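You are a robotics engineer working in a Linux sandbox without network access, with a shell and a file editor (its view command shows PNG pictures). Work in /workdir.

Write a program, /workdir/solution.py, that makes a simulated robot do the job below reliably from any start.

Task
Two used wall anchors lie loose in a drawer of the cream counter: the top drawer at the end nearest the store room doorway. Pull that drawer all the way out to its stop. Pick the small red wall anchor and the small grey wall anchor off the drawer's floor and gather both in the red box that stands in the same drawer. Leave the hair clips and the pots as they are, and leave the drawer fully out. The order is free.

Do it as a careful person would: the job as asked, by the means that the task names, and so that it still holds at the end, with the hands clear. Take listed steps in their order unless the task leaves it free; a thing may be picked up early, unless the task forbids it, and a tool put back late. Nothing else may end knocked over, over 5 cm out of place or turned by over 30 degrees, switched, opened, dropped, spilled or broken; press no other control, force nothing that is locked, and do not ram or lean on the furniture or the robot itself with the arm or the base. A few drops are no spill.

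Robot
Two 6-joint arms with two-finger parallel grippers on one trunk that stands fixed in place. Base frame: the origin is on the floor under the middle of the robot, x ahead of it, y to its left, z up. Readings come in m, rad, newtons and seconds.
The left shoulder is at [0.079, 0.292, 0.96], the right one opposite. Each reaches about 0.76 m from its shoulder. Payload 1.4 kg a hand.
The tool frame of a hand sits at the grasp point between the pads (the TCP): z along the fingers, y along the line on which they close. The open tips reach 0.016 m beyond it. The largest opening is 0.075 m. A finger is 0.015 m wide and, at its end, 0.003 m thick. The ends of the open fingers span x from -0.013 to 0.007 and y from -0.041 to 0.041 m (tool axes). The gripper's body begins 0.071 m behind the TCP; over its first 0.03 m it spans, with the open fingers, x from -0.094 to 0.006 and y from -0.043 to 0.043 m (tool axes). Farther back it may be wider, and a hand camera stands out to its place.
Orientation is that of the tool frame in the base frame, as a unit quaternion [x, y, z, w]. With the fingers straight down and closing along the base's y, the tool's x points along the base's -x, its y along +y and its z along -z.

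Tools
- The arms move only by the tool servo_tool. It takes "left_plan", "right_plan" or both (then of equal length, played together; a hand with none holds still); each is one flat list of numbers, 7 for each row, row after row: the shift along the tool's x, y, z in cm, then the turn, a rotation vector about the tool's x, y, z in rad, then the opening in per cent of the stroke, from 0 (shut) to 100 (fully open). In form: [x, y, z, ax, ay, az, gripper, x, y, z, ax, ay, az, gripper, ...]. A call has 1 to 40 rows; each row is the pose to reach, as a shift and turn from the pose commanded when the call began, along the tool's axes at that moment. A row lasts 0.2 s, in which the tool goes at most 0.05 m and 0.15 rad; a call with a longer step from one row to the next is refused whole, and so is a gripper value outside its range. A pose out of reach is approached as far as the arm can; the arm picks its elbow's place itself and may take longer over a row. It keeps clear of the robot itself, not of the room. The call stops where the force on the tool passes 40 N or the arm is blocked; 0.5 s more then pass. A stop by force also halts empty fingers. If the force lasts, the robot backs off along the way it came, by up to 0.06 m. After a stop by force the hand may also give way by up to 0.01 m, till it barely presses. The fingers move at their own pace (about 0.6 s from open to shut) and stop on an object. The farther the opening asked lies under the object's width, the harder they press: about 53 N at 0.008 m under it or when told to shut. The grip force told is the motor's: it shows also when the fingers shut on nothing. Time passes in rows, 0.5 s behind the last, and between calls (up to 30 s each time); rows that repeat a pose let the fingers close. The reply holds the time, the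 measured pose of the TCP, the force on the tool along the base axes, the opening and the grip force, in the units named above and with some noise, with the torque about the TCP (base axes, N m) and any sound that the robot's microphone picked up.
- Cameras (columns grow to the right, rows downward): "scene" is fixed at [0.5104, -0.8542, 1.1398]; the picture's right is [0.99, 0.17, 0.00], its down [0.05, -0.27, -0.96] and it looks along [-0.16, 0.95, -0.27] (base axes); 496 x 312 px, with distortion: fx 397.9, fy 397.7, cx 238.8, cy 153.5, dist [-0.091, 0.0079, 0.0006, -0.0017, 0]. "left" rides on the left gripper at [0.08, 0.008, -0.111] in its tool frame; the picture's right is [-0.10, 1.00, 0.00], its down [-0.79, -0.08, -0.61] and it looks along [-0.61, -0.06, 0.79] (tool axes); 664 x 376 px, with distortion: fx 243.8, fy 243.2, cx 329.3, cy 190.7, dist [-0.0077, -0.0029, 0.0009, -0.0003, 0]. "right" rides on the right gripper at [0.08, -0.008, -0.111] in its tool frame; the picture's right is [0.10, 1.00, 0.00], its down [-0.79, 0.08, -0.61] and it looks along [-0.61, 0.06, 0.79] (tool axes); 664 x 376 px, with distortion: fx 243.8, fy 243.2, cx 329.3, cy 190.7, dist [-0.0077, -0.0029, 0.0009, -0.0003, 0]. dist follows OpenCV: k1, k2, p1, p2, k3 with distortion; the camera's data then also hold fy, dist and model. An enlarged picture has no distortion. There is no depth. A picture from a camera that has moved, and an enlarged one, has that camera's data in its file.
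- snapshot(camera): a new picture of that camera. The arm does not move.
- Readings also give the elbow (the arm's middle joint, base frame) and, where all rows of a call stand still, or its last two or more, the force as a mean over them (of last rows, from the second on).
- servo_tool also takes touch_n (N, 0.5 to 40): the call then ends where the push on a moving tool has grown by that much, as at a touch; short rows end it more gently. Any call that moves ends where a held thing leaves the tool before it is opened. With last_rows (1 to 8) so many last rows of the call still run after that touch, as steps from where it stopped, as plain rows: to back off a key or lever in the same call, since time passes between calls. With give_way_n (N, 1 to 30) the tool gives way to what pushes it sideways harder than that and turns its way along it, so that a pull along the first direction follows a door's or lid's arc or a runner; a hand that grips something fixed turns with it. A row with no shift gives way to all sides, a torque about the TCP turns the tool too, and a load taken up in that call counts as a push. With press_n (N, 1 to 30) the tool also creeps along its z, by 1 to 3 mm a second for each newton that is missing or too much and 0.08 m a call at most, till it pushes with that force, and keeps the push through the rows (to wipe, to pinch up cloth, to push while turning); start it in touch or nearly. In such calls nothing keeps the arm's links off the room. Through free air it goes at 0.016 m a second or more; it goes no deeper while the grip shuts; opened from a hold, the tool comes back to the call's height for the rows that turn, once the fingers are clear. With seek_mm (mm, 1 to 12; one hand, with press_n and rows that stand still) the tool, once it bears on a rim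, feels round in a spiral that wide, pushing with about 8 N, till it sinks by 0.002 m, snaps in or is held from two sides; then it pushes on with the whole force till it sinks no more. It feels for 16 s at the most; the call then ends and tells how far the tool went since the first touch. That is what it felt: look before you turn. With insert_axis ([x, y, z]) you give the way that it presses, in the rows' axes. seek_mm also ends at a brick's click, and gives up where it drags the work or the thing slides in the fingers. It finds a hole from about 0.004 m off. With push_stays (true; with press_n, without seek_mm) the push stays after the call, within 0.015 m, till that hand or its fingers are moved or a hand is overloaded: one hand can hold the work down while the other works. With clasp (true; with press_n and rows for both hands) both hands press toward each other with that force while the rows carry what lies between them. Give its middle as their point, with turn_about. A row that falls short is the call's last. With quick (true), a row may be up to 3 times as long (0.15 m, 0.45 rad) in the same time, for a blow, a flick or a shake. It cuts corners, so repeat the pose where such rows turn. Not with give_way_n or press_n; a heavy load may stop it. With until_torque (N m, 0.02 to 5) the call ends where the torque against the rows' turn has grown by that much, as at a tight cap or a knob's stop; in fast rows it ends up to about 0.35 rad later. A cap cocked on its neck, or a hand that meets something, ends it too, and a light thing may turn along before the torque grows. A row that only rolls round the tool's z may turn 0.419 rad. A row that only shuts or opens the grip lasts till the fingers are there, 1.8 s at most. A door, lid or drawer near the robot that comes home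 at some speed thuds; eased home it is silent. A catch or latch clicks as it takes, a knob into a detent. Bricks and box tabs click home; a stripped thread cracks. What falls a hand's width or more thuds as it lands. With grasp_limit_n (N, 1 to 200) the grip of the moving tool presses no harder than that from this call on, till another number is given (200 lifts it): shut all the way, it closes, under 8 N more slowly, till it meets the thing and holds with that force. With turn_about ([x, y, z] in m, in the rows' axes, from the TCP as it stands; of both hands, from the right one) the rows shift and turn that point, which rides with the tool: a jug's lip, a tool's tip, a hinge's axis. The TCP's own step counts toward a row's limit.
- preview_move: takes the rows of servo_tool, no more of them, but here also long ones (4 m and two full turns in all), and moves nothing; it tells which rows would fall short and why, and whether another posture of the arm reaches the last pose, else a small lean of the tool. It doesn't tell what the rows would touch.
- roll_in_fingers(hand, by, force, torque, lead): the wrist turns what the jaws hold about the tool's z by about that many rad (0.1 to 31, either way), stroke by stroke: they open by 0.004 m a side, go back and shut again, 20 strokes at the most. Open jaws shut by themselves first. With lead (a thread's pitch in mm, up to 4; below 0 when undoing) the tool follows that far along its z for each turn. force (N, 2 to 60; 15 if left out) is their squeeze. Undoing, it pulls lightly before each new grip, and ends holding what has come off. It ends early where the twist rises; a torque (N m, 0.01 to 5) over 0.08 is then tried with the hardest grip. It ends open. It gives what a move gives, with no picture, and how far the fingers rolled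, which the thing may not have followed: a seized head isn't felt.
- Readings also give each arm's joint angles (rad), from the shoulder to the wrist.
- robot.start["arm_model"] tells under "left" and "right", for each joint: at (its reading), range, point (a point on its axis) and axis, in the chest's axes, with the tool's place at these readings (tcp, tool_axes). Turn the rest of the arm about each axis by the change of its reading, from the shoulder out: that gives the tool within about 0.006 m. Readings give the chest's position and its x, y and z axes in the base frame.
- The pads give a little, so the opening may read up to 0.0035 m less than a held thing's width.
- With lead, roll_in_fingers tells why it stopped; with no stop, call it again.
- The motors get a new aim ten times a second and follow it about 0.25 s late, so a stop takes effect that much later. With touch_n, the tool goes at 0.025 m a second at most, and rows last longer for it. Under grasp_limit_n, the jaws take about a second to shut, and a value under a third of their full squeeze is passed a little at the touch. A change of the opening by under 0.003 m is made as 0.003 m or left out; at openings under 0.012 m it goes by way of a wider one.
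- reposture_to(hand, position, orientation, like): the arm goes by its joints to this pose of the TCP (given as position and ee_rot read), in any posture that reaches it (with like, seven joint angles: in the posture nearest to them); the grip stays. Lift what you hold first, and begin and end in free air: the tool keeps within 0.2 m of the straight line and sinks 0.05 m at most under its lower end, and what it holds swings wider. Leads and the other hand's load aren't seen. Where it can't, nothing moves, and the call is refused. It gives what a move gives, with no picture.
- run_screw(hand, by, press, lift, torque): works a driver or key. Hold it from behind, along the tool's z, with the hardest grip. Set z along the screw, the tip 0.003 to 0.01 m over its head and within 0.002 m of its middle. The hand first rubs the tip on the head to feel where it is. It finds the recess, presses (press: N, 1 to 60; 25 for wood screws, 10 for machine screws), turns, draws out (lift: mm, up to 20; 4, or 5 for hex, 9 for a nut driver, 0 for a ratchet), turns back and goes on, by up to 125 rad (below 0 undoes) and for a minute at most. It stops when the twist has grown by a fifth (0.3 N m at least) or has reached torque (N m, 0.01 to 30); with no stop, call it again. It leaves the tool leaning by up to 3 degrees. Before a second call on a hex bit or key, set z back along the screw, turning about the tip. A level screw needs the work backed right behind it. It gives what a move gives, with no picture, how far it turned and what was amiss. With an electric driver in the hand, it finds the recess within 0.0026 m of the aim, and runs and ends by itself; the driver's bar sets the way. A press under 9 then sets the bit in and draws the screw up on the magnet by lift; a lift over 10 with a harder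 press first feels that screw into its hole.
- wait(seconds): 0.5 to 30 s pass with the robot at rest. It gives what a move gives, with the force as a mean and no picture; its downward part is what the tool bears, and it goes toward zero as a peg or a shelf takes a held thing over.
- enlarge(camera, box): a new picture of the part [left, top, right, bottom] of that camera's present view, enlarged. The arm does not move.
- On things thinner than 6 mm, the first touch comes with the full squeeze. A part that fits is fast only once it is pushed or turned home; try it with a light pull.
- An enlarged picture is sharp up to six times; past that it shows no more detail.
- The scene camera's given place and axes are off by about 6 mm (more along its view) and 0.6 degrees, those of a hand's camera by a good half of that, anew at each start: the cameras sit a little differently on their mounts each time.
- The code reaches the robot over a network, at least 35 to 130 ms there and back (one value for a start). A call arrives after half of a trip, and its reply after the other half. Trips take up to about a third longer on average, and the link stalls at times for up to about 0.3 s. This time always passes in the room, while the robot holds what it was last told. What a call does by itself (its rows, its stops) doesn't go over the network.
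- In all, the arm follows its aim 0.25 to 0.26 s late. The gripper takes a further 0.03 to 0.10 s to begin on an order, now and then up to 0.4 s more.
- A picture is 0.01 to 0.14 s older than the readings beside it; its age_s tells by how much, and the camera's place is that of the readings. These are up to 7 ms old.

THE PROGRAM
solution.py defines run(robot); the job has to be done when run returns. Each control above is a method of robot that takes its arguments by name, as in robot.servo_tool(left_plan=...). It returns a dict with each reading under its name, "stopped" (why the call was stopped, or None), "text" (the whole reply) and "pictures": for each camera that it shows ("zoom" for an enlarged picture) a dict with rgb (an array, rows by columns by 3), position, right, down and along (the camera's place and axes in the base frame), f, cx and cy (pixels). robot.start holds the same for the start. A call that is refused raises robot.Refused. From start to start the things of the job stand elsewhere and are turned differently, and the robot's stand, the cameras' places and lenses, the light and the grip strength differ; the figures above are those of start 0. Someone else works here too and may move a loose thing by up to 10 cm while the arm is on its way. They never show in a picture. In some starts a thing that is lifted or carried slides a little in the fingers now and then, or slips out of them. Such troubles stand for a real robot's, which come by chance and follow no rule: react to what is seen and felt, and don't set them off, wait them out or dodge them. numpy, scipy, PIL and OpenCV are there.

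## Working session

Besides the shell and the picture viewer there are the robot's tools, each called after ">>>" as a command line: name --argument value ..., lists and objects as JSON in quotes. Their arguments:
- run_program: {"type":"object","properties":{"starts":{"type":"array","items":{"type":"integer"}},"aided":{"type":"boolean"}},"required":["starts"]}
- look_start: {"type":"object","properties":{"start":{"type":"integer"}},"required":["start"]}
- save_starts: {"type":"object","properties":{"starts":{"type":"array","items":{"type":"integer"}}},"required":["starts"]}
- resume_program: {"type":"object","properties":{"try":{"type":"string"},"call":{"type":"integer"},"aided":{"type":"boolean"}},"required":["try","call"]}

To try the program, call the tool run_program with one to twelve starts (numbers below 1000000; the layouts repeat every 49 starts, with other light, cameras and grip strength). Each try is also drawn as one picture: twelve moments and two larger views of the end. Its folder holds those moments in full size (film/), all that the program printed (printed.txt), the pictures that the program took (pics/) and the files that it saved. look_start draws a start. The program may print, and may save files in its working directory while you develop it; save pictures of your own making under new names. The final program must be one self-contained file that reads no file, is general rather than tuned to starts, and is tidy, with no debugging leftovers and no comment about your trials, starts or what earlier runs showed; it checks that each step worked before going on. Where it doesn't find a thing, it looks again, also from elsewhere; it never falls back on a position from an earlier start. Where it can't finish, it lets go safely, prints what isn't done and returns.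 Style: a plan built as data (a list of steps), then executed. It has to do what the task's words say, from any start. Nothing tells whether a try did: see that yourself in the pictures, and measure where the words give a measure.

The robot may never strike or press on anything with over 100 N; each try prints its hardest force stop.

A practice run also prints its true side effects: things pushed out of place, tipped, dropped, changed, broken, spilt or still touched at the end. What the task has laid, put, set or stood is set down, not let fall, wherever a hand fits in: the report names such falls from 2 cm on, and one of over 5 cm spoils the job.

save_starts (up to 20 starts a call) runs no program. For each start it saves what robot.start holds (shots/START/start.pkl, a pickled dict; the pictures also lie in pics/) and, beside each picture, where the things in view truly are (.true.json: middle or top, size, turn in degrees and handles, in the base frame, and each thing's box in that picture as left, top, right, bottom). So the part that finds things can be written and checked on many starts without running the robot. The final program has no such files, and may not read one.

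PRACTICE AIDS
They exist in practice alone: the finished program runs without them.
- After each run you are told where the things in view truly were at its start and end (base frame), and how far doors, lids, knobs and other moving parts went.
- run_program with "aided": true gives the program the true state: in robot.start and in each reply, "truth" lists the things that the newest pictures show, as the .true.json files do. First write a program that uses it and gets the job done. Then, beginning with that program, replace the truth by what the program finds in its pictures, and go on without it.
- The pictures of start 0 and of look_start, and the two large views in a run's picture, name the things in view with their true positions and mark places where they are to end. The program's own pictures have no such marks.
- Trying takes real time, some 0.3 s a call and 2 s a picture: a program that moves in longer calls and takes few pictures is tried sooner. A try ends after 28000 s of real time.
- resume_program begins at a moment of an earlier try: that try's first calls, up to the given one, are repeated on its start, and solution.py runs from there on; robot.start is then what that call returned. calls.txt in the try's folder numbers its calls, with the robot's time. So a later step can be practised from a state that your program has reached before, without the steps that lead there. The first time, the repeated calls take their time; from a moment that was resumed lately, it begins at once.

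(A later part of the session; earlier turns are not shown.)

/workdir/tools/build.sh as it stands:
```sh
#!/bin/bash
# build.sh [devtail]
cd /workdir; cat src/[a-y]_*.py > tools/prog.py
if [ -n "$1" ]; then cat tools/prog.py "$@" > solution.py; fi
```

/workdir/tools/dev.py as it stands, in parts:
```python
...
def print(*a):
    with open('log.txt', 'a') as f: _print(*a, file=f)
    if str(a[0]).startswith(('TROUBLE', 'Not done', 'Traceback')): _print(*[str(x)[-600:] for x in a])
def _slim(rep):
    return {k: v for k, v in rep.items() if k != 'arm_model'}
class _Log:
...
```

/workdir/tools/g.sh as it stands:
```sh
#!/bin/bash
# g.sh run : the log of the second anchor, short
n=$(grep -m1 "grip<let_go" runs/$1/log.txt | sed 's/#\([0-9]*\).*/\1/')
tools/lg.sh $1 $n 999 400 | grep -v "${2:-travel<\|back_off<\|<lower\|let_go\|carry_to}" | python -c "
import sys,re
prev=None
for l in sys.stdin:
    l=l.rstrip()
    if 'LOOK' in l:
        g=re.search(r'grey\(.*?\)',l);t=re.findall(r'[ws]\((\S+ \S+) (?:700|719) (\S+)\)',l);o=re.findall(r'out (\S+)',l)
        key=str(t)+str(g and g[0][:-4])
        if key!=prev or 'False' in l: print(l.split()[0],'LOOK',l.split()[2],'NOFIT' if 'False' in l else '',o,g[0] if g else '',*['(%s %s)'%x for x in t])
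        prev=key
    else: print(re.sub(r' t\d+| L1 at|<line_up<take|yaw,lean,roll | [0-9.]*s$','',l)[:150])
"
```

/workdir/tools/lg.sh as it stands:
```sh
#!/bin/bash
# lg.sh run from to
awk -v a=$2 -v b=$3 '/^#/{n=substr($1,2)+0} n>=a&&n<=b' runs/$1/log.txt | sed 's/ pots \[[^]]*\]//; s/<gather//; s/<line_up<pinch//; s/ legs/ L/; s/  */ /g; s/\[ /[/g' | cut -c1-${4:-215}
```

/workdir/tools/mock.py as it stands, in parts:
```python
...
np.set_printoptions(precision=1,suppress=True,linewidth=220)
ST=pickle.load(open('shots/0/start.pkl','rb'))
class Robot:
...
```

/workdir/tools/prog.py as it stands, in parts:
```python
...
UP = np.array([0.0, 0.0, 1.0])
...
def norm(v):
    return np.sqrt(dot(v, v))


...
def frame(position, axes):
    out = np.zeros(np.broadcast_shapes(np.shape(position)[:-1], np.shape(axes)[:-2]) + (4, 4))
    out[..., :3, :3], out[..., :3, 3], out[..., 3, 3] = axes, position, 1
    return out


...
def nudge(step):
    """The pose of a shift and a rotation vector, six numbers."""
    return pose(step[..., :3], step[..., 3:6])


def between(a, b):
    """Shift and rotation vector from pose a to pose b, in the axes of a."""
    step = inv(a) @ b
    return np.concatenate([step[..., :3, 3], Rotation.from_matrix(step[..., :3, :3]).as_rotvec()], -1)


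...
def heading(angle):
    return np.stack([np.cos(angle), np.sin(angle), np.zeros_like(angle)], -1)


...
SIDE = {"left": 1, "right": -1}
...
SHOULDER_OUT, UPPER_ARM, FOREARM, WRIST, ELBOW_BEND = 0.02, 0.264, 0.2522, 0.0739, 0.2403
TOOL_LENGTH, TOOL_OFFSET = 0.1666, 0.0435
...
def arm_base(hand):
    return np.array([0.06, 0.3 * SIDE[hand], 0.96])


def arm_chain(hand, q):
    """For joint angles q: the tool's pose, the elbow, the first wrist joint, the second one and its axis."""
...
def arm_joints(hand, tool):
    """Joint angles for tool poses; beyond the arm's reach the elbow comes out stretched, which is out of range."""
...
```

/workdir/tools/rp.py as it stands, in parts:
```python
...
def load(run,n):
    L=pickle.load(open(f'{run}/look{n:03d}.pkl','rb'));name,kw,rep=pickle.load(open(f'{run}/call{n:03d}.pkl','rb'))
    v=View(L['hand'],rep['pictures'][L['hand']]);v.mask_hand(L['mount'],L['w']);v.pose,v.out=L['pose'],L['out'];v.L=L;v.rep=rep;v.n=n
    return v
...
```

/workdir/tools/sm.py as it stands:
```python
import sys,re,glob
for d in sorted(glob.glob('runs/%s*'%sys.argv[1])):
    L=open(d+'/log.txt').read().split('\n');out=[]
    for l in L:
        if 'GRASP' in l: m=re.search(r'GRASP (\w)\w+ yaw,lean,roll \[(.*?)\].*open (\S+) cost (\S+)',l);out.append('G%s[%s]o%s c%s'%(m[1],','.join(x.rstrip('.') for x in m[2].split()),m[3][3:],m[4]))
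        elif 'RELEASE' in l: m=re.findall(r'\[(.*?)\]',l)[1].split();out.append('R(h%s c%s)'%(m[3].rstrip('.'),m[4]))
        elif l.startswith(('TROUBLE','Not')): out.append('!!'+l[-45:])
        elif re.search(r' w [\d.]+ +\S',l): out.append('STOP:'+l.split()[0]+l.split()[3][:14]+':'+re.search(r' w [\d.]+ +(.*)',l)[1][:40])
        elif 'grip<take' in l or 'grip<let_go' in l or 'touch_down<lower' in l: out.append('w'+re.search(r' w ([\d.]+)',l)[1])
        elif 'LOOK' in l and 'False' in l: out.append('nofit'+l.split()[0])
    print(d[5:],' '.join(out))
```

```bash
cd /workdir; tools/g.sh 024_start111 "travel<\|back_off<\|<lower\|let_go\|carry_to\|settle<" | head -70; python tools/sm.py 024
```

```text
#82 LOOK r  ['390.0', '389.8'] grey(338 -201 y16 n3) (240 -146 y104) (332 -202 y17)
 GRASP left [180. 20. -36.] off [0. 7.] open 0 cost 5.07 [3.3 49.9 0. ] z 712.2
#85 LOOK l  ['389.7', '389.8'] grey(333 -201 y19 n4) (240 -146 y104) (332 -202 y17)
#87 LOOK l  ['389.7', '389.8'] grey(333 -202 y21 n5) (240 -146 y104) (332 -202 y17)
#94 l glide<sweep_clear<take [331.9 -201.6 726.2] lag [10.4 8.4 9.3] 1.3d F [0.6 0.6 2.6] w 0.0
#95 l touch_down<sweep_clear<take [335.9 -202. 713.1] lag [17.2 11.9 18.2] 2.4d F [-5.6 8.3 5.6] w 0.0
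#96 l glide<sweep_clear<take [324.2 -180.2 710.6] lag [8.7 -15.6 15.6] 4.0d F [5.5 -5.3 -0.2] w 0.0
#97 l glide<sweep_clear<take [326.7 -156.8 709.9] lag [2.8 -19.8 14.9] 4.1d F [3.8 -4.7 0.4] w 0.0
#100 LOOK l  ['389.6', '388.3'] grey(336 -152 y21 n1) (240 -146 y104) (312 -152 y17)
#102 LOOK l  ['389.5', '388.3']  (240 -146 y104) (312 -152 y17)
#104 LOOK l  ['389.5', '388.3'] grey(314 -153 y17 n1) (240 -146 y104) (312 -152 y17)
#106 LOOK l  ['389.2', '388.3'] grey(313 -152 y17 n2) (240 -146 y104) (312 -152 y17)
 GRASP right [170. 20. 0.] off [5.] open 0.028 cost 1.54 z 713.4
#109 LOOK r  ['389.0', '388.3'] grey(317 -152 y18 n3) (240 -146 y104) (312 -152 y17)
#117 r touch_down<take [317.8 -150.2 712.9] lag [3.8 2.8 12.1] 0.8d F [-0.8 0. 4.2] w 28.0
#118 r grip<take [318.4 -151.7 712.9] lag [4.4 1.3 12.2] 0.9d F [-2.9 -0.9 4. ] w 14.7
#119 r grip<take [319. -151.3 712.9] lag [5. 1.7 12.2] 1.2d F [-0.6 -0.1 4.3] w 8.0
 RELEASE [-12. 0.] [15. 30. -10. 2. 1.] z 720.2
#122 LOOK r  ['389.1', '388.1']  (240 -146 y104)
024_start105 Gl[180,10,4]o28 c0.31 w14.7 w7.5 R(h2 c1.) w7.5 w17.5 Gl[180,10,-30]o c2.10 Gr[180,10,0]o28 c0.42 w14.7 w7.5 R(h2 c1.4) w7.5 w17.5
024_start111 Gl[180,5,8]o28 c0.57 Gl[180,10,8]o28 c0.58 Gl[180,10,8]o28 c0.55 Gr[0,20,-4]o28 c0.62 w14.3 w7.7 R(h2 c0.5) w8.0 w18.0 Gl[180,20,-36]o c5.07 Gr[170,20,0]o28 c1.54 w14.7 w8.0 R(h2 c1.) w8.0 w18.0
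024_start114 Gl[180,20,0]o28 c0.33 Gl[180,20,0]o28 c0.13 w15.0 w7.7 R(h2 c0.6) R(h2 c0.3) w7.7 w17.6 Gl[180,30,-16]o28 c2.42 Gl[190,10,-24]o c1.98 Gr[190,15,-8]o28 c1.13 w14.3 w6.6 R(h2 c1.) w6.6 w17.6
024_start148 Gl[180,20,0]o28 c0.34 w15.2 w7.8 R(h2 c0.6) w7.8 w17.8 Gl[180,20,-30]o c3.47 Gr[-85,0,0]o64 c4.00 w44.0 w0.0 w64.4 !!or in the box - the fingers missed the anchor Gl[180,20,-20]o28 c4.03 w16.3 w6.7 R(h2 c0.9) R(h2 c0.6) w6.7 w17.8
024_start160 Gl[180,10,8]o28 c0.52 w15.2 w7.1 R(h2 c0.9) w6.7 w17.7 Gl[180,20,-36]o c3.98 Gr[180,20,0]o28 c1.21 w14.5 w7.6 R(h2 c1.) w7.6 w17.7
024_start209 Gl[180,5,8]o28 c0.57 Gl[180,10,8]o28 c0.56 w15.1 w6.7 R(h2 c0.9) w6.7 w6.7 w17.8 Gl[180,20,-36]o c4.74 Gl[180,20,-36]o c5.00 STOP:#74touch_down<swe:stopped in row 6 (left hand): the force  Gr[170,20,0]o28 c1.16 w14.0 w7.6 R(h2 c1.1) w7.6 w17.5
024_start50 Gl[180,20,0]o28 c0.34 w14.9 w7.6 R(h2 c0.6) w7.6 w17.5 Gr[-85,0,0]o64 c4.38 STOP:#61settle<close_i:stopped in row 4 (right hand): the force !!n the box - something holds up the right hand Gr[180,25,-20]o2 c4.57 w14.5 w6.6 R(h2 c1.3) w6.6 w17.5
024_start99 Gl[180,20,0]o28 c0.34 w15.1 w8.0 R(h2 c0.7) w8.0 w18.0 Gl[180,20,-30]o c3.43 Gr[180,15,-4]o28 c1.16 w15.0 w7.8 R(h9 c1.2) w7.7 w17.7
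```

```bash
cd /workdir; export OMP_NUM_THREADS=1; sed -n '/^#55 /,/^#65 /p' runs/024_start50/log.txt | cut -c1-420; python - <<'EOF'
import sys;sys.path.insert(0,'tools')
from prog import *
import pickle
np.set_printoptions(precision=2,suppress=True,linewidth=220)
for n in range(55,65):
    name,kw,rep=pickle.load(open(f'runs/024_start50/call{n:03d}.pkl','rb'))
    print(n,name,{k:(len(v)//7 if 'plan' in k else v) for k,v in kw.items()},np.array(rep.get('right_joint angles',[])),np.array(rep.get('right_elbow',[])),np.array(rep.get('right_position',[])), np.array(rep.get('right_wrist_torque',[])))
    if n in(60,61): print(rep['text'][:900])
EOF
```

```text
#55 t173 l travel<park<close_in<line_up<take<gather legs1 at [ -49.5  318.8 1029.5] lag [ 2.5  0.3 -0.5] 0.9d F [2.5 1.1 1.8] w 17.5  
#56 t182 r travel<close_in<line_up<take<gather legs2 at [ 274.9 -197.3  771.8] lag [-1.   1.2  1.8] 0.3d F [-10.2  -5.8  -0.3] w 64.0  
#57 LOOK r True 143/158 chi4 step [ 3.5 -7.5 -2.9] [-0.3 -0.6 -0.2] out 387.8 box(208 -102 y0) grey(276 -197 y174 n5) pots [ 408.  -11.  404. -110.] TRUE out 390.0 w(197 -97 703 y91) s(212 -100 719 y0) w(272 -197 700 y175) 3.8s
#58 t187 r settle<close_in<line_up<take<gather legs1 at [ 276.1 -199.5  771.7] lag [-0.2 -1.   1.7] 0.3d F [-6.  -4.5 -0.8] w 64.0  
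#59 LOOK r True 141/158 chi11 step [ 2.4 -3.7 -2.2] [ 0.  -0.1  0.2] out 387.9 box(208 -102 y0) grey(276 -197 y174 n5) pots [ 408.  -11.  405. -110.] TRUE out 390.0 w(197 -97 703 y91) s(212 -100 719 y0) w(272 -197 700 y175) 3.9s
#60 t193 r settle<close_in<line_up<take<gather legs1 at [ 262.4 -204.3  745.4] lag [-13.7  -5.7 -24.6] 3.7d F [-32.1 -16.9  -1.7] w 64.0  
#61 t194 r settle<close_in<line_up<take<gather legs1 at [ 259.  -205.8  736.1] lag [-17.1  -7.2 -33.8] 4.6d F [ 9.1  4.9 -2.9] w 64.0 stopped in row 4 (right hand): the force on the tool passed its limit at 40 N (the readings are from after the stop); the commanded pose is now the measured one 
#62 t196 r settle<close_in<line_up<take<gather legs1 at [ 260.9 -205.   756.5] lag [-14.5  -4.8 -26.7] 3.8d F [-2.8 -1.6  0. ] w 64.0  
TROUBLE put the grey anchor in the box - something holds up the right hand
  GRASP right yaw,lean,roll [180.  25. -20.] off [0.] open 0.02 cost 4.57  z 716.6 7.6s
#63 t212 r travel<close_in<line_up<take<gather legs2 at [ 258.5 -196.7  817.4] lag [-11.4  -6.3 -29.2] 4.5d F [7.3 4.7 0. ] w 19.8  
#64 t214 r travel<close_in<line_up<take<gather legs1 at [ 268.7 -191.2  843.6] lag [-1.2 -0.8 -3. ] 0.5d F [-3.2 -2.8 -0.3] w 19.8  
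#65 LOOK r True 156/165 chi3 step [-0.2  0.3 -0.8] [ 0.2  0.5 -0.7] out 388.0 box(206 -100 y0) grey(272 -197 y176 n6) pots [ 405. -108.  404.   -7.] TRUE out 390.0 w(197 -97 703 y91) s(212 -100 719 y0) w(272 -197 700 y175) 4.3s
55 servo_tool {'left_plan': 31} [-0.66 -0.23  0.    1.81  1.44  1.55 -0.28] [ 0.03 -0.28  1.22] [ 0.21 -0.43  1.03] [ 0.01 -0.01  0.04]
56 servo_tool {'right_plan': 38} [ 0.48  1.26  0.    0.66  1.18  1.57 -1.01] [ 0.3  -0.18  1.04] [ 0.53 -0.1   0.77] [ 0.04 -0.07 -0.04]
57 snapshot {'camera': 'right'} [] [] [] []
58 servo_tool {'right_plan': 6} [ 0.48  1.34  0.    0.5   1.27  1.57 -1.  ] [ 0.3  -0.17  1.02] [ 0.53 -0.09  0.77] [ 0.01 -0.04  0.03]
59 snapshot {'camera': 'right'} [] [] [] []
60 servo_tool {'right_plan': 6} [ 0.49  1.44  0.    0.41  1.33  1.57 -1.01] [ 0.31 -0.17  1.  ] [ 0.52 -0.1   0.75] [ 0.18 -0.19  0.04]
clock: 192.8
left_position: [0.2077, 0.4223, 1.0346]
left_ee_rot: [-0.168, 0.984, 0.003, 0.056]
left_ft_force: [1.2, 0.7, 1.7]
left_wrist_torque: [0.0, -0.07, -0.03]
left_grip_width: 0.0175
left_grasp_force: 0.0
left_joint angles: [-0.66, -0.215, 0.0, 1.784, 1.47, 1.524, -0.319]
left_elbow: [0.031, 0.278, 1.2179]
right_position: [0.5198, -0.0951, 0.7482]
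right_ee_rot: [-0.681, 0.732, 0.004, -0.016]
right_ft_force: [-32.1, -16.9, -1.7]
right_wrist_torque: [0.18, -0.19, 0.04]
right_grip_width: 0.064
right_grasp_force: 0.1
right_joint angles: [0.494, 1.435, 0.0, 0.41, 1.332, 1.571, -1.007]
right_elbow: [0.3079, -0.167, 0.9961]
right joints allow a turn about the tool's z of: [0.0, -1.047]
chest position: [0.0, -0.0, 0.96]
chest axes: [[1.0, 0.0, 0.0], [0.0, 1.0, 0.0], [0.0, 0.0, 1.0]]
61 servo_tool {'right_plan': 7} [ 0.49  1.44  0.    0.43  1.32  1.57 -1.01] [ 0.31 -0.17  0.99] [ 0.52 -0.1   0.74] [-0.02  0.08  0.05]
clock: 194.1
left_position: [0.2081, 0.4221, 1.0345]
left_ee_rot: [-0.167, 0.984, 0.002, 0.057]
left_ft_force: [0.1, -0.9, -0.5]
left_wrist_torque: [-0.01, -0.01, -0.01]
left_grip_width: 0.0175
left_grasp_force: 0.0
left_joint angles: [-0.66, -0.215, 0.0, 1.784, 1.468, 1.522, -0.321]
left_elbow: [0.031, 0.278, 1.2179]
right_position: [0.5164, -0.0966, 0.7389]
right_ee_rot: [-0.682, 0.731, 0.007, -0.023]
right_ft_force: [9.1, 4.9, -2.9]
right_wrist_torque: [-0.02, 0.08, 0.05]
right_grip_width: 0.064
right_grasp_force: 0.0
right_joint angles: [0.494, 1.443, 0.0, 0.431, 1.316, 1.569, -1.007]
right_elbow: [0.3081, -0.1669, 0.9941]
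right joints allow a turn about the tool's z of: [0.0, -1.047]
chest position: [0.0, -0.0, 0.96]
chest axes: [[1.0, 0.0, 0.0], [0.0, 1.0, 0.0], [0.0, 0.0, 1.0]]
stops so far: 1, the hardest at 40 N
stopped in row 4 (right hand): the force on the tool passed its lim
62 servo_tool {'right_plan': 7} [ 0.49  1.38  0.    0.47  1.32  1.57 -1.01] [ 0.31 -0.17  1.01] [ 0.52 -0.1   0.76] [ 0.03 -0.04  0.  ]
63 servo_tool {'right_plan': 37} [0.55 1.16 0.   0.7  1.2  2.1  0.75] [ 0.28 -0.16  1.07] [ 0.52 -0.09  0.82] [0.02 0.07 0.05]
64 servo_tool {'right_plan': 7} [0.56 1.12 0.   0.66 1.21 2.11 0.77] [ 0.28 -0.16  1.07] [ 0.53 -0.08  0.85] [ 0.05  0.   -0.05]
```

View /workdir/runs/024_start50/film.png

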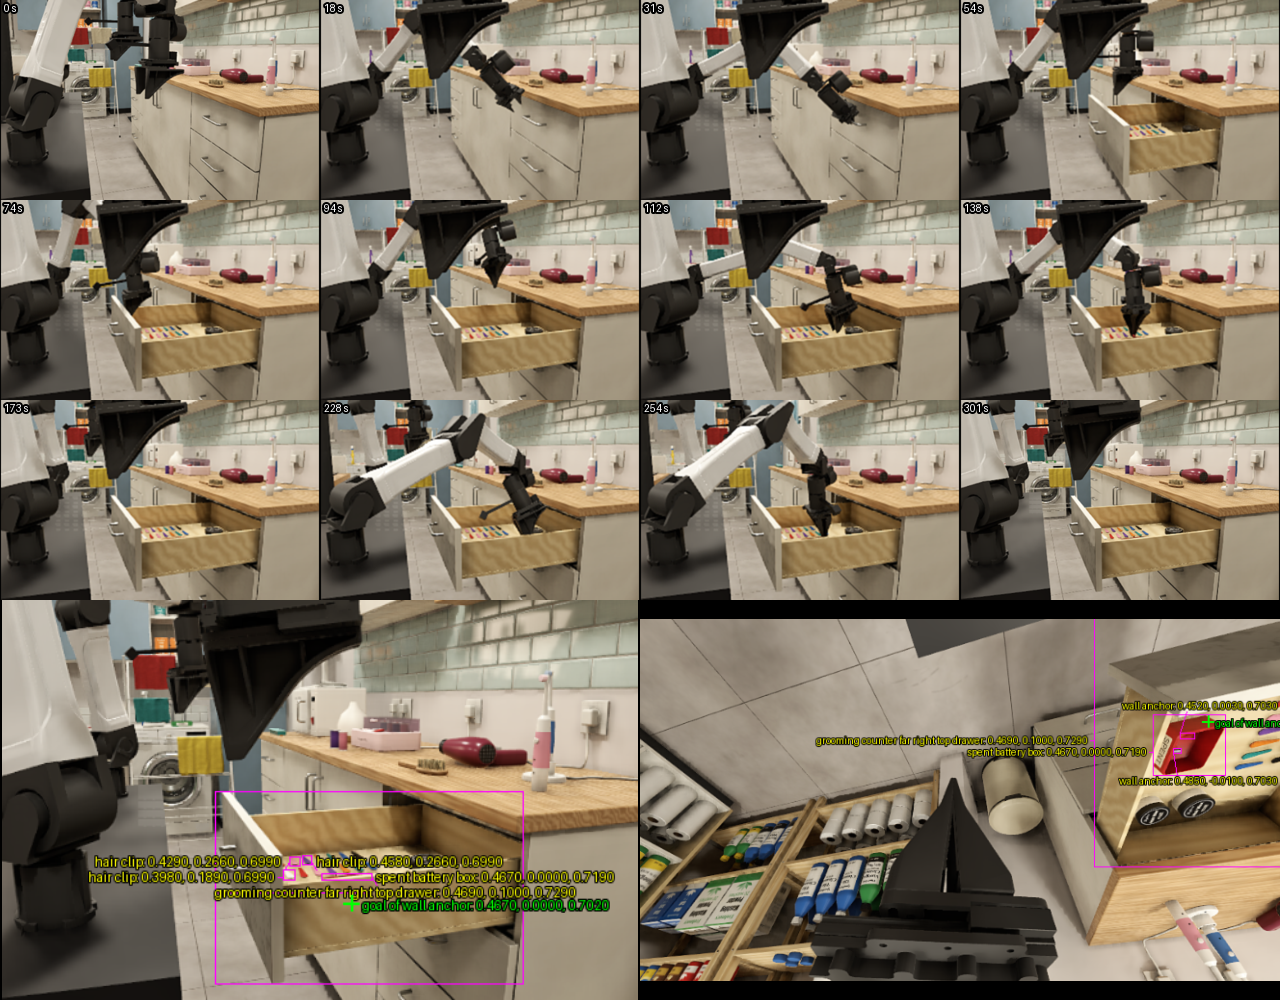

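```bash
cd /workdir; export OMP_NUM_THREADS=1; cat tools/t32.py; (time python tools/t32.py) 2>&1 | tail -20
```

```text
from t27 import *
CASES=[([.595,.05,0],(.24,-.146,104),(.332,-.202,18)),([.595,.05,0],(.24,-.146,104),(.332,-.208,0)),([.645,.1,0],(.212,-.1,0),(.272,-.197,175)),([.595,.05,0],(.123,-.128,105),(.267,-.197,5)),([.595,.05,0],(.156,-.077,29),(.215,-.2,175)),([.595,.05,0],(.187,-.076,180),(.211,-.188,166))]
for st,b,a in CASES:
    j=setup(st,b,a);an=j.contents.anchors['grey']
    g=j.plan_grasp(an,'grey')
    if g and g.sweep is not None:
        print('     drag',g.sweep*1000,'tip',(carried(g.pose,finger_tips(0))[:,:3]+[.39,0,0]).ravel()*1000)
        j.tried=[];g=j.plan_grasp(an._replace(centre=an.centre+g.sweep[:2]),'grey')
  grasp [ 325.  -152.5] 18 right [-10.  20.  -4.] [0.] 0.028 cost 0.96 1.5s
  grasp [ 332. -208.] 0 right [  0.  30. -30.] [0. 3.] 0 cost 6.50 11.7s
     drag [ 0. 50.  0.] tip [ 336.  -216.2  704.1  337.5 -211.   701.5  326.5 -216.2  698.6  328.  -211.   696. ]
  grasp [ 332. -158.] 0 right [ 0. 25. -4.] [0.] 0.028 cost 0.86 1.5s
  grasp [ 272. -197.] 175 left [190.  20. -30.] [0. 9.] 0 cost 3.67 7.2s
     drag [28.7 41.   0. ] tip [ 275.8 -211.7  702.6  276.3 -206.4  699.8  265.5 -212.6  698.8  266.  -207.3  696. ]
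  grasp [ 300.7 -156. ] 175 right [180.  20.   0.] [0.] 0.028 cost 0.40 1.1s
  grasp [ 267. -197.] 5 right [  0.  10. -30.] [0. 7.] 0 cost 1.94 5.9s
     drag [-10.4  38.6   0. ] tip [ 273.2 -208.7  700.9  273.3 -203.5  697.9  262.4 -209.6  699.   262.5 -204.4  696. ]
  grasp [ 256.6 -158.4] 5 right [ 0. 10. -4.] [0.] 0.028 cost 0.27 1.2s
  grasp [ 215. -200.] 175 right [180.  10. -30.] [0. 7.] 0 cost 2.37 7.8s
     drag [-3.5 39.8  0. ] tip [ 219.1 -212.6  700.9  220.  -207.5  697.9  208.3 -211.7  699.   209.3 -206.5  696. ]
  grasp [ 211.5 -160.2] 175 right [180.  15.  -4.] [0.] 0.028 cost 0.33 1.1s
  grasp [ 211. -188.] 166 right [190.  10. -24.] [0. 9.] 0 cost 2.20 5.4s
     drag [ 1.4 20.   0. ] tip [ 212.9 -203.4  700.3  213.7 -198.   697.9  202.1 -202.6  698.4  202.9 -197.2  696. ]
  grasp [ 212.4 -168. ] 166 right [190.  10. -12.] [0. 7.] 0 cost 1.90 3.6s

real	1m1.283s
user	0m59.376s
sys	0m1.636s
```

```bash
cd /workdir; export OMP_NUM_THREADS=1; python - <<'EOF'
import sys;sys.path.insert(0,'tools'); from ed import sub
sub('a','JOINT_LOW = np.array([-2.58, -1.535, 0.4, ','JOINT_LOW = np.array([-2.58, -1.535, 0.5, ')
sub('a','''beyond the arm's reach the elbow comes out stretched, which is out of range."""''','''beyond the arm's reach they are those that come nearest, with no room left."""''')
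sub('a','''    bend = np.arccos(np.clip((far**2 + high**2 - UPPER_ARM**2 - FOREARM**2) / (2 * UPPER_ARM * FOREARM), -1, 1))''',
'''    bend = np.arccos(np.clip((far**2 + high**2 - UPPER_ARM**2 - FOREARM**2) / (2 * UPPER_ARM * FOREARM), -1, 0.98))''')
sub('d','''            poses.append(poses[-1])
        for first in range(0, len(poses), 40):
            batch = np.array(poses[first:first + 40])
''','''            poses.append(poses[-1])
        for first in range(0, len(poses), 40):
            batch = arm_chain(hand, arm_joints(hand, np.array(poses[first:first + 40])))[0]
''')
EOF
tools/build.sh tools/dev.py; python tools/t32.py | grep grasp; python - <<'EOF'
import sys;sys.path.insert(0,'tools')
from prog import *
import pickle,glob
# how low has the elbow joint been, and does the round trip hold?
Q=[];E=[]
for d in sorted(glob.glob('runs/02[0-4]*'))+sorted(glob.glob('runs/017*')):
    m=9
    for f in sorted(glob.glob(d+'/call*.pkl')):
        if __import__('os').path.getsize(f)>50000: continue
        name,kw,rep=pickle.load(open(f,'rb'))
        for h in SIDE:
            if h+'_plan' in kw:
                T=frame(rep[h+'_position'],Rotation.from_quat(rep[h+'_ee_rot']).as_matrix())
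                q=arm_joints(h,T);m=min(m,rep[h+'_joint angles'][3]);E.append(norm(between(T,arm_chain(h,q)[0])))
    Q.append((round(m,2),d[5:]))
print(sorted(Q)[:14],np.percentile(E,[50,99,100]))
EOF
```

```text
  grasp [ 332. -202.] 18 right [  0.  20. -36.] [0. 5.] 0 cost 4.64 7.4s
  grasp [ 325.  -152.5] 18 right [-10.  20.  -4.] [0.] 0.028 cost 0.96 1.4s
  grasp [ 332. -208.] 0 right [  0.  30. -30.] [0. 3.] 0 cost 6.50 10.5s
  grasp [ 332. -158.] 0 right [ 0. 25. -4.] [0.] 0.028 cost 0.86 1.3s
  grasp [ 272. -197.] 175 left [190.  20. -30.] [0. 9.] 0 cost 3.67 7.0s
  grasp [ 300.7 -156. ] 175 right [180.  20.   0.] [0.] 0.028 cost 0.40 1.0s
  grasp [ 267. -197.] 5 right [  0.  10. -30.] [0. 7.] 0 cost 1.94 6.0s
  grasp [ 256.6 -158.4] 5 right [ 0. 10. -4.] [0.] 0.028 cost 0.27 1.0s
  grasp [ 215. -200.] 175 right [180.  10. -30.] [0. 7.] 0 cost 2.37 7.9s
  grasp [ 211.5 -160.2] 175 right [180.  15.  -4.] [0.] 0.028 cost 0.33 1.1s
  grasp [ 211. -188.] 166 right [190.  10. -24.] [0. 9.] 0 cost 2.20 4.4s
  grasp [ 212.4 -168. ] 166 right [190.  10. -12.] [0. 7.] 0 cost 1.90 3.0s
[(0.24, '020_start4903'), (0.33, '023_start64'), (0.34, '023_start93'), (0.34, '024_start148'), (0.35, '020_start4962'), (0.35, '023_start99'), (0.37, '020_start4950'), (0.38, '023_start50'), (0.39, '023_start51'), (0.41, '024_start50'), (0.42, '020_start4908'), (0.42, '021_start1'), (0.44, '017_start1015'), (0.44, '024_start209')] [2.81150150e-16 8.39771320e-16 2.50672232e-03]
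```

```bash
cd /workdir; export OMP_NUM_THREADS=1; python - <<'EOF'
import sys;sys.path.insert(0,'tools')
from prog import *
import pickle,glob,os,re
ST=pickle.load(open('shots/0/start.pkl','rb'));print([ (j['range'],j['at']) for j in ST['arm_model']['left']['joints']] if 'joints' in ST['arm_model']['left'] else str(ST['arm_model']['left'])[:900])
for d in sorted(glob.glob('runs/02[0-4]*'))+sorted(glob.glob('runs/017*')):
    L={int(l.split()[0][1:]):l for l in open(d+'/log.txt') if l[0]=='#'}
    for f in sorted(glob.glob(d+'/call*.pkl')):
        if os.path.getsize(f)>50000: continue
        name,kw,rep=pickle.load(open(f,'rb'));n=int(f[-7:-4])
        for h in SIDE:
            if h+'_plan' in kw and rep[h+'_joint angles'][3]<0.47:
                T=frame(rep[h+'_position'],Rotation.from_quat(rep[h+'_ee_rot']).as_matrix())
                print(d[5:],'%.2f/%.2f'%(rep[h+'_joint angles'][3],arm_joints(h,T)[2]),re.sub('<line_up<take<gather|<gather','',L.get(n,str(n)).strip())[:150])
EOF
```

```text
{'at': [0.38572, 0.39165, 0.0, 1.52193, 1.22435, 1.57533, 0.38432], 'range': [[-2.58309, 3.01942], [-1.53589, 2.05949], [0.0, 0.0], [0.03491, 3.05433], [-1.53589, 1.53589], [0.03491, 3.10669], [-2.05949, 2.05949]], 'point': [[0.06, 0.3, -0.0409], [0.0785, 0.2925, 0.0], [0.0785, 0.2925, 0.0], [0.1719, 0.2545, 0.244], [0.4043, 0.1601, 0.2182], [0.4412, 0.1452, 0.1443], [0.4048, 0.1601, 0.1089]], 'axis': [[0.0, 0.0, -1.0], [0.3763, 0.9265, 0.0], [0.0, 0.0, 0.0], [0.3763, 0.9265, 0.0], [0.3763, 0.9265, 0.0], [0.9265, -0.3763, 0.0038], [-0.0052, -0.0028, 1.0]], 'slides': [False, False, False, False, False, False, False], 'tcp': [0.3615, 0.1606, -0.0223], 'tool_axes': [[-1.0, 0.0015, -0.0052], [0.0015, 1.0, 0.0028], [0.0052, 0.0028, -1.0]]}
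020_start4903 0.34/0.44 #54 t177 r travel<close_in legs1 at [ 318.7 -148.8  777.8] lag [ 4.1 -1.1  5. ] 0.9d F [-3.  -1.2  0.7] w 28.5
020_start4903 0.24/0.44 #56 t182 r settle<close_in legs1 at [ 313.2 -151.3  766.6] lag [-1.1 -3.9 -6.1] 0.8d F [-0.5  0.4 -1.9] w 28.5
020_start4903 0.26/0.44 #57 t184 r settle<close_in legs1 at [ 310.4 -149.6  769.3] lag [-2.4 -4.4 -8.3] 1.2d F [ 1.   0.1 -1.4] w 28.5
020_start4903 0.45/0.48 #58 t187 r settle<close_in legs1 at [ 317.5 -147.1  737.1] lag [2.9 0.1 7.3] 0.8d F [1.2 0.1 2.5] w 28.5
020_start4903 0.27/0.44 #60 t191 r settle<close_in legs1 at [ 315.6 -147.1  734.1] lag [-0.3 -1.7 -1.6] 0.4d F [ 1.5  0.7 -0.2] w 28.5
020_start4903 0.37/0.44 #62 t196 r touch_down<take legs1 at [ 316.2 -146.7  714.1] lag [ 1.2 -1.2  4.1] 0.3d F [2.7 1.  0.3] w 28.5
020_start4903 0.38/0.44 #63 t198 r grip<take legs1 at [ 315.9 -146.9  714.2] lag [ 0.9 -1.4  4.2] 0.2d F [-3.2 -2.   1.3] w 14.4
020_start4903 0.40/0.44 #64 t201 r grip<take legs1 at [ 315.8 -146.4  713.2] lag [ 0.8 -1.   3.2] 0.3d F [6.8 3.1 0.5] w 7.6
020_start4903 0.39/0.44 #65 t205 r carry_to_box legs1 at [ 310.1 -149.5  774.2] lag [-3.3 -1.8 -8.4] 0.9d F [ 7.3  3.6 -1.8] w 7.2
020_start4908 0.42/0.44 #29 t96 l travel<close_in legs1 at [225.2 -49.2 834.8] lag [1.3 0.9 6.2] 0.7d F [-3.1  1.7  1.3] w 27.9
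020_start4950 0.37/0.44 #57 t195 r settle<close_in legs1 at [ 281.4 -196.   769.7] lag [ 0.4  0.9 -0.3] 0.7d F [-16.5  -9.6   0.4] w 64.1
020_start4950 0.42/0.44 #59 t202 r settle<close_in legs1 at [ 263.2 -205.3  749. ] lag [-14.7  -6.9 -20.7] 4.0d F [ 8.5  3.6 -2.8] w 64.1
020_start4950 0.43/0.44 #60 t204 r settle<close_in legs1 at [ 265.8 -204.2  759. ] lag [-11.1  -4.6 -23.4] 3.1d F [-21.7 -12.7  -3.2] w 64.1
020_start4950 0.42/0.44 #61 t205 r settle<close_in legs1 at [ 259.8 -206.8  746. ] lag [-15.2 -10.8 -36.1] 4.9d F [ 9.3  5.5 -2.4] w 64.1 stopped in row 4 (right hand): the f
020_start4962 0.47/0.48 #111 t411 l travel<close_in legs1 at [ 320.3 -197.3  813.4] lag [-3.9 -1.1 -3.8] 1.1d F [-3.1  4.6 -0.4] w 20.1
020_start4962 0.44/0.45 #113 t419 l travel<close_in legs3 at [ 324.4 -196.4  780.8] lag [-1.1  5.6  6.8] 1.1d F [-5.1  5.8  3.5] w 19.8
020_start4962 0.42/0.44 #115 t424 l settle<close_in legs1 at [ 327.3 -195.6  775.4] lag [1.9 6.5 1.4] 1.3d F [ 2.7 -0.1  2.1] w 19.8
020_start4962 0.45/0.45 #116 t427 l settle<close_in legs1 at [ 333.  -196.1  741.2] lag [ 7.6  6.  10.3] 1.6d F [1.8 1.  3. ] w 19.8
020_start4962 0.40/0.44 #120 t435 l touch_down<take legs1 at [ 329.9 -198.6  720.5] lag [19.9 18.6 18. ] 3.6d F [1.2 4.9 6.2] w 19.5
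020_start4962 0.39/0.44 #121 t436 l touch_down<take legs1 at [ 331.6 -199.6  716.5] lag [26.2 21.  25.1] 4.1d F [-2.7  9.2 10.3] w 19.5
020_start4962 0.39/0.44 #122 t438 l grip<take legs1 at [ 332.1 -201.7  717. ] lag [26.7 18.9 25.5] 4.5d F [4.7 3.2 6.9] w 13.9
020_start4962 0.40/0.44 #123 t440 l grip<take legs1 at [ 333.4 -208.2  719.2] lag [28.  12.5 27.8] 4.7d F [3.  3.5 5.5] w 0.0
020_start4962 0.35/0.44 #124 t442 l grip<take legs1 at [ 337.1 -200.   715.2] lag [31.6 20.6 23.7] 5.6d F [3.5 2.3 6.2] w 19.5
020_start4962 0.42/0.44 #125 t445 l back_off<take legs1 at [ 328.9 -195.1  752.1] lag [ -8.1   4.9 -21. ] 2.5d F [ 1.  -0.2 -2.4] w 19.8
021_start1 0.45/0.46 #53 t176 r travel<close_in legs2 at [ 283.8 -189.4  838.8] lag [ 9.2  7.9 11.2] 3.5d F [-12.5  -5.8   0.2] w 64.0
021_start1 0.45/0.44 #54 t178 r travel<close_in legs1 at [ 276.2 -197.3  815.5] lag [  1.6   0.  -12.1] 0.4d F [9.4 5.5 1. ] w 64.0
021_start1 0.45/0.47 #56 t188 r travel<close_in legs2 at [ 269.  -196.5  768. ] lag [-4.   1.6 -1.8] 0.6d F [-9.8 -3.7  1.1] w 64.0
021_start1 0.43/0.44 #60 t196 r settle<close_in legs1 at [ 263.7 -201.3  763.4] lag [-9.9 -3.4 -6.5] 2.2d F [-8.1 -3.7  0.5] w 64.0
021_start1 0.44/0.45 #61 t198 r settle<close_in legs1 at [ 260.3 -204.2  758.5] lag [-13.6  -4.9 -15.9] 3.3d F [-3.  -1.5 -0.8] w 64.0
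021_start1 0.42/0.44 #62 t200 r settle<close_in legs1 at [ 263.4 -202.3  764.9] lag [ -8.5  -4.8 -17.6] 2.5d F [ 5.7  2.4 -2.1] w 64.0
023_start111 0.46/0.47 #30 t97 l travel<close_in legs1 at [322.5 -56.4 822.5] lag [ 2.3 -0.1  5.9] 1.1d F [ 1.3 -1.   1.3] w 28.0
023_start50 0.43/0.45 #70 t228 l travel<close_in legs1 at [ 279.5 -186.2  834.3] lag [ 0.3 -2.7  5.4] 0.7d F [-6.5  4.5  0.2] w 0.0
023_start50 0.47/0.48 #77 t245 l settle<close_in legs1 at [ 281.3 -198.8  735. ] lag [ 3.1 -0.9  6.7] 1.0d F [-6.6  5.2  1.3] w 0.0
023_start50 0.46/0.48 #79 t249 l settle<close_in legs1 at [ 280.2 -199.6  735. ] lag [ 2.1 -1.4  5.8] 0.8d F [-6.8  4.7  1.7] w 0.0
023_start50 0.44/0.45 #81 t254 l glide<sweep_clear<take legs1 at [ 282.1 -200.4  736.3] lag [ 3.4 -0.7  6.7] 0.8d F [-6.   4.4  1.3] w 0.0
023_start50 0.38/0.44 #82 t256 l touch_down<sweep_clear<take legs1 at [ 282.9 -203.1  712.5] lag [ 5.4 -2.6 13.9] 1.3d F [-4.7  3.3  4.2] w 0.0
023_start51 0.39/0.44 #27 t86 l travel<close_in legs1 at [ 286.9 -107.2  849.4] lag [ 4.8 -1.9  6. ] 0.9d F [-5.8  5.6 -0.9] w 28.1
023_start56 0.46/0.49 #61 t180 l touch_down<sweep_clear<take legs1 at [ 265.9 -203.6  710.1] lag [ 3.4 -1.5 11. ] 0.9d F [-1.6  3.1  2.4] w 0.0
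023_start64 0.36/0.44 #34 t112 r settle<close_in legs1 at [ 269.4 -133.9  755. ] lag [ -9.   -3.4 -15.5] 2.6d F [ 7.2  3.4 -3.2] w 28.5
023_start64 0.33/0.44 #35 t114 r settle<close_in legs1 at [ 276.  -131.4  776.6] lag [-1.1 -0.3 -5.8] 0.5d F [ 1.9  1.7 -1. ] w 28.5
023_start64 0.47/0.48 #41 t132 r carry_to_box legs1 at [ 276.9 -129.9  780.1] lag [ 0.2  1.4 -0.4] 0.3d F [-2.9 -0.3  0.3] w 7.4
023_start93 0.45/0.45 #35 t111 r settle<close_in legs1 at [303.8 -90.1 786.2] lag [ 2.9 -1.   5.9] 0.7d F [-5.7 -4.2 -0.1] w 27.9
023_start93 0.34/0.44 #74 t210 r touch_down<sweep_clear<take legs1 at [ 358.3 -156.7  723.8] lag [4.5 4.3 8.2] 1.6d F [-12.5  -4.6   6.1] w 0.0
023_start99 0.44/0.45 #63 t206 l settle<close_in legs1 at [ 275.8 -198.6  733.8] lag [3.8 0.7 6.6] 1.1d F [-6.1  4.7  1.8] w 0.0
023_start99 0.36/0.44 #65 t210 l settle<close_in legs1 at [ 276.3 -202.8  738.8] lag [ 3.9 -0.8  8.1] 1.2d F [-2.5  2.4  2. ] w 0.0
023_start99 0.35/0.44 #67 t213 l glide<sweep_clear<take legs1 at [ 276.5 -201.8  737.8] lag [4.6 1.6 7.3] 1.0d F [0.7 1.1 1.1] w 0.0
023_start99 0.35/0.44 #68 t215 l touch_down<sweep_clear<take legs1 at [ 276.5 -202.   711.4] lag [ 7.4  2.6 14.2] 1.5d F [0.3 1.4 2.5] w 0.0
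024_start111 0.47/0.47 #40 t133 l travel<close_in legs1 at [325.2 -51.1 801.9] lag [ 1.9  2.5 -0.1] 0.7d F [ 1.9 -0.8  0.9] w 28.0
024_start148 0.46/0.47 #71 t237 r settle<close_in legs1 at [ 268.4 -196.   766.1] lag [-3.4  0.5 -3.9] 0.6d F [ 6.7  3.3 -0.6] w 64.0
024_start148 0.45/0.47 #87 t308 l travel<close_in legs1 at [ 273.2 -172.   785.1] lag [4.  0.1 9.1] 1.1d F [-3.   2.2  1.5] w 28.1
024_start148 0.43/0.47 #89 t314 l settle<close_in legs1 at [ 274.  -172.5  780.8] lag [3.6 0.  4.8] 1.2d F [-5.2  4.   0.3] w 28.1
024_start148 0.34/0.44 #97 t334 l carry_to_box legs1 at [ 274.2 -173.2  791.7] lag [2.4 0.8 5.8] 0.8d F [-5.4  3.7  2. ] w 6.7
024_start209 0.44/0.44 #30 t95 l travel<close_in legs1 at [324.6 -53.8 820.7] lag [ 0.5 -1.7  4.7] 0.5d F [-4.6  2.5  0.7] w 28.1
024_start50 0.42/0.44 #32 t102 l travel<close_in legs1 at [309.3 -43.2 845.6] lag [ 1.6 -0.8  2.1] 0.4d F [ 2.7 -0.4  1. ] w 28.1
024_start50 0.41/0.44 #60 t193 r settle<close_in legs1 at [ 262.4 -204.3  745.4] lag [-13.7  -5.7 -24.6] 3.7d F [-32.1 -16.9  -1.7] w 64.0
024_start50 0.43/0.45 #61 t194 r settle<close_in legs1 at [ 259.  -205.8  736.1] lag [-17.1  -7.2 -33.8] 4.6d F [ 9.1  4.9 -2.9] w 64.0 stopped in row 4 (right hand): the f
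024_start50 0.47/0.47 #62 t196 r settle<close_in legs1 at [ 260.9 -205.   756.5] lag [-14.5  -4.8 -26.7] 3.8d F [-2.8 -1.6  0. ] w 64.0
024_start99 0.45/0.47 #33 t106 l travel<close_in legs1 at [309.2 -42.9 848.7] lag [1.5 0.2 5.3] 0.7d F [-9.8  6.6 -0.6] w 28.1
017_start1015 0.44/0.46 #35 t121 l travel<close_in legs1 at [326. -19. 835.] lag [-0.5 -2.4  6. ] 1.0d F [-6.6  3.1  0.4] w 27.9
017_start1024 0.47/0.48 #58 t179 r travel<close_in legs1 at [ 334.8 -159.1  834.9] lag [0.2 3.3 4.1] 0.7d F [-9.  -4.   0.2] w 28.1
```

```bash
cd /workdir; export OMP_NUM_THREADS=1; cat > tools/t45.py <<'EOF'
import sys;sys.path.insert(0,'tools')
from prog import *
import pickle,glob,os,re
np.set_printoptions(precision=2,suppress=True,linewidth=220)
def reach(h,T):
    w=T[:3,3]-TOOL_LENGTH*T[:3,2]-TOOL_OFFSET*T[:3,0]-arm_base(h);o=heading(np.arctan2(w[1],w[0]));p=np.arctan2(T[:3,2]@o,T[2,2])
    k=w-WRIST*(o*np.sin(p)+UP*np.cos(p));return 1000*(UPPER_ARM+FOREARM-np.hypot(k@o-SHOULDER_OUT,k[2]))
for d,a,b in (('024_start50',56,62),('020_start4950',55,61),('020_start4903',54,64),('021_start1',56,62),('023_start64',32,36)):
    rd=lambda rep,h:frame(rep[h+'_position'],Rotation.from_quat(rep[h+'_ee_rot']).as_matrix())
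    cmd=None;print(d)
    for f in sorted(glob.glob('runs/'+d+'/call*.pkl')):
        name,kw,rep=pickle.load(open(f,'rb'));n=int(f[-7:-4])
        if cmd is None: cmd={h:rd(rep,h) for h in SIDE}
        for h in SIDE:
            if h+'_plan' in kw:
                r=np.reshape(kw[h+'_plan'],(-1,7))[-1];cmd[h]=cmd[h]@nudge(r[:6]/[100,100,100,1,1,1])
                if a<=n<=b: print(' ',n,'cmd',arm_joints(h,cmd[h]),'spare %.1f'%reach(h,cmd[h]),'read',np.array(rep[h+'_joint angles'])[[0,1,3,4,5,6]],'off',(rd(rep,h)-cmd[h])[:3,3]*1000,[l for l in rep['text'].split('\n') if 'reach' in l or 'short' in l or 'allow' in l])
                if rep['stopped']: cmd[h]=rd(rep,h)
EOF
python tools/t45.py | cut -c1-260
```

```text
024_start50
  56 cmd [ 0.47  1.27  0.65  1.18  1.57 -1.01] spare 10.6 read [ 0.48  1.26  0.66  1.18  1.57 -1.01] off [-0.94  1.23  1.82] ["right joints allow a turn about the tool's z of: [0.349, -1.047]"]
  58 cmd [ 0.49  1.36  0.46  1.29  1.57 -1.  ] spare 3.2 read [ 0.48  1.34  0.5   1.27  1.57 -1.  ] off [-0.28 -1.1   1.72] ["right joints allow a turn about the tool's z of: [0.0, -1.047]"]
  60 cmd [ 0.49  1.37  0.44  1.3   1.57 -1.  ] spare 0.1 read [ 0.49  1.44  0.41  1.33  1.57 -1.01] off [-14.29  -6.09 -24.97] ["right joints allow a turn about the tool's z of: [0.0, -1.047]"]
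  61 cmd [ 0.49  1.34  0.44  1.33  1.57 -1.01] spare 0.1 read [ 0.49  1.44  0.43  1.32  1.57 -1.01] off [-16.84  -5.85 -47.49] ["right joints allow a turn about the tool's z of: [0.0, -1.047]"]
  62 cmd [ 0.49  1.41  0.45  1.33  1.57 -1.01] spare 2.7 read [ 0.49  1.38  0.47  1.32  1.57 -1.01] off [1.47 1.9  7.11] ["right joints allow a turn about the tool's z of: [0.0, -1.047]"]
020_start4950
  55 cmd [ 0.47  1.29  0.6   1.2   1.58 -1.02] spare 8.4 read [ 0.48  1.28  0.61  1.2   1.57 -1.01] off [0.16 4.06 3.54] ["right joints allow a turn about the tool's z of: [0.175, -1.047]"]
  57 cmd [ 0.48  1.36  0.44  1.3   1.57 -1.01] spare 0.1 read [ 0.48  1.4   0.37  1.32  1.57 -1.01] off [ 0.37  0.9  -0.29] ["right joints allow a turn about the tool's z of: [0.0, -1.047]"]
  59 cmd [ 0.49  1.35  0.44  1.29  1.57 -1.01] spare 0.2 read [ 0.49  1.4   0.42  1.32  1.57 -1.01] off [-14.66  -6.71 -21.69] ["right joints allow a turn about the tool's z of: [0.0, -1.047]"]
  60 cmd [ 0.49  1.32  0.44  1.31  1.57 -1.01] spare 0.2 read [ 0.49  1.37  0.43  1.32  1.57 -1.01] off [-11.03  -4.31 -24.17] ["right joints allow a turn about the tool's z of: [0.0, -1.047]"]
  61 cmd [ 0.5   1.32  0.44  1.31  1.57 -1.  ] spare 0.2 read [ 0.49  1.41  0.42  1.33  1.57 -1.01] off [-14.23 -11.43 -37.24] ["right joints allow a turn about the tool's z of: [0.0, -1.047]"]
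020_start4903
  54 cmd [ 0.44  1.36  0.44  1.16  1.54 -1.09] spare 1.0 read [ 0.44  1.4   0.34  1.21  1.54 -1.09] off [ 4.17 -1.03  5.06] ["right joints allow a turn about the tool's z of: [0.0, -0.873]"]
  56 cmd [ 0.45  1.36  0.44  1.16  1.54 -1.08] spare 0.2 read [ 0.44  1.47  0.24  1.26  1.54 -1.09] off [-0.94 -3.78 -6.15] ["right joints allow a turn about the tool's z of: [0.0, 0.0]"]
  57 cmd [ 0.45  1.35  0.44  1.17  1.54 -1.08] spare 0.2 read [ 0.45  1.46  0.26  1.26  1.54 -1.08] off [-2.4  -4.35 -8.42] ["right joints allow a turn about the tool's z of: [0.0, 0.0]"]
  58 cmd [ 0.45  1.44  0.46  1.07  1.54 -1.08] spare 3.0 read [ 0.45  1.42  0.45  1.07  1.54 -1.08] off [2.79 0.05 7.32] ["right joints allow a turn about the tool's z of: [0.0, -0.873]"]
  59 cmd [ 0.45  1.41  0.54  1.01  1.54 -1.08] spare 5.7 read [ 0.45  1.43  0.52  1.02  1.54 -1.08] off [-3.61 -2.8  -8.15] ["right joints allow a turn about the tool's z of: [0.175, -0.873]"]
  60 cmd [ 0.45  1.43  0.44  1.09  1.54 -1.08] spare 0.2 read [ 0.45  1.52  0.27  1.17  1.54 -1.08] off [-0.24 -1.6  -1.62] ["right joints allow a turn about the tool's z of: [0.0, 0.0]"]
  62 cmd [ 0.45  1.48  0.44  1.04  1.54 -1.08] spare 0.9 read [ 0.45  1.51  0.37  1.07  1.54 -1.08] off [ 1.14 -1.23  4.11] ["right joints allow a turn about the tool's z of: [0.0, -0.873]"]
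  63 cmd [ 0.45  1.48  0.44  1.04  1.54 -1.08] spare 0.9 read [ 0.45  1.5   0.38  1.07  1.54 -1.08] off [ 0.84 -1.43  4.21] ["right joints allow a turn about the tool's z of: [0.0, -0.873]"]
  64 cmd [ 0.45  1.48  0.44  1.04  1.54 -1.08] spare 0.9 read [ 0.45  1.49  0.4   1.06  1.54 -1.08] off [ 0.64 -1.03  3.21] ["right joints allow a turn about the tool's z of: [0.0, -0.873]"]
021_start1
  56 cmd [ 0.48  1.39  0.44  1.34  1.57 -1.02] spare 2.6 read [ 0.49  1.36  0.45  1.3   1.56 -1.02] off [ 8.09 11.15  9.55] ["right joints allow a turn about the tool's z of: [0.0, -1.047]"]
  60 cmd [ 0.48  1.39  0.44  1.35  1.58 -1.02] spare 2.7 read [ 0.49  1.38  0.43  1.34  1.56 -1.02] off [2.23 6.11 4.78] ["right joints allow a turn about the tool's z of: [0.0, -0.873]"]
  61 cmd [ 0.48  1.38  0.44  1.36  1.58 -1.03] spare 2.5 read [ 0.48  1.39  0.44  1.34  1.56 -1.02] off [-1.57  4.47 -4.76] ["right joints allow a turn about the tool's z of: [0.0, -0.873]"]
  62 cmd [ 0.48  1.37  0.44  1.37  1.58 -1.02] spare 2.2 read [ 0.48  1.39  0.42  1.35  1.56 -1.02] off [ 3.18  4.36 -6.45] ["right joints allow a turn about the tool's z of: [0.0, -1.047]"]
023_start64
  32 cmd [ 0.4   1.32  0.53  1.38  1.48 -1.63] spare 5.3 read [ 0.4   1.3   0.53  1.38  1.48 -1.62] off [ 1.94 -0.04  8.81] ["right joints allow a turn about the tool's z of: [0.0, -0.349]"]
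  34 cmd [ 0.4   1.36  0.44  1.42  1.48 -1.63] spare 0.6 read [ 0.4   1.44  0.36  1.48  1.48 -1.62] off [ -9.12  -4.23 -14.67] ["right joints allow a turn about the tool's z of: [0.0, -0.349]"]
  35 cmd [ 0.4   1.34  0.44  1.44  1.48 -1.63] spare 0.6 read [ 0.4   1.41  0.33  1.5   1.48 -1.63] off [-0.65 -0.66 -5.59] ["right joints allow a turn about the tool's z of: [0.0, -0.349]"]
  36 cmd [ 0.4   1.4   0.54  1.29  1.48 -1.63] spare 5.7 read [ 0.4   1.41  0.52  1.3   1.48 -1.63] off [-0.29 -0.44  1.99] ["right joints allow a turn about the tool's z of: [0.0, -0.349]"]
```

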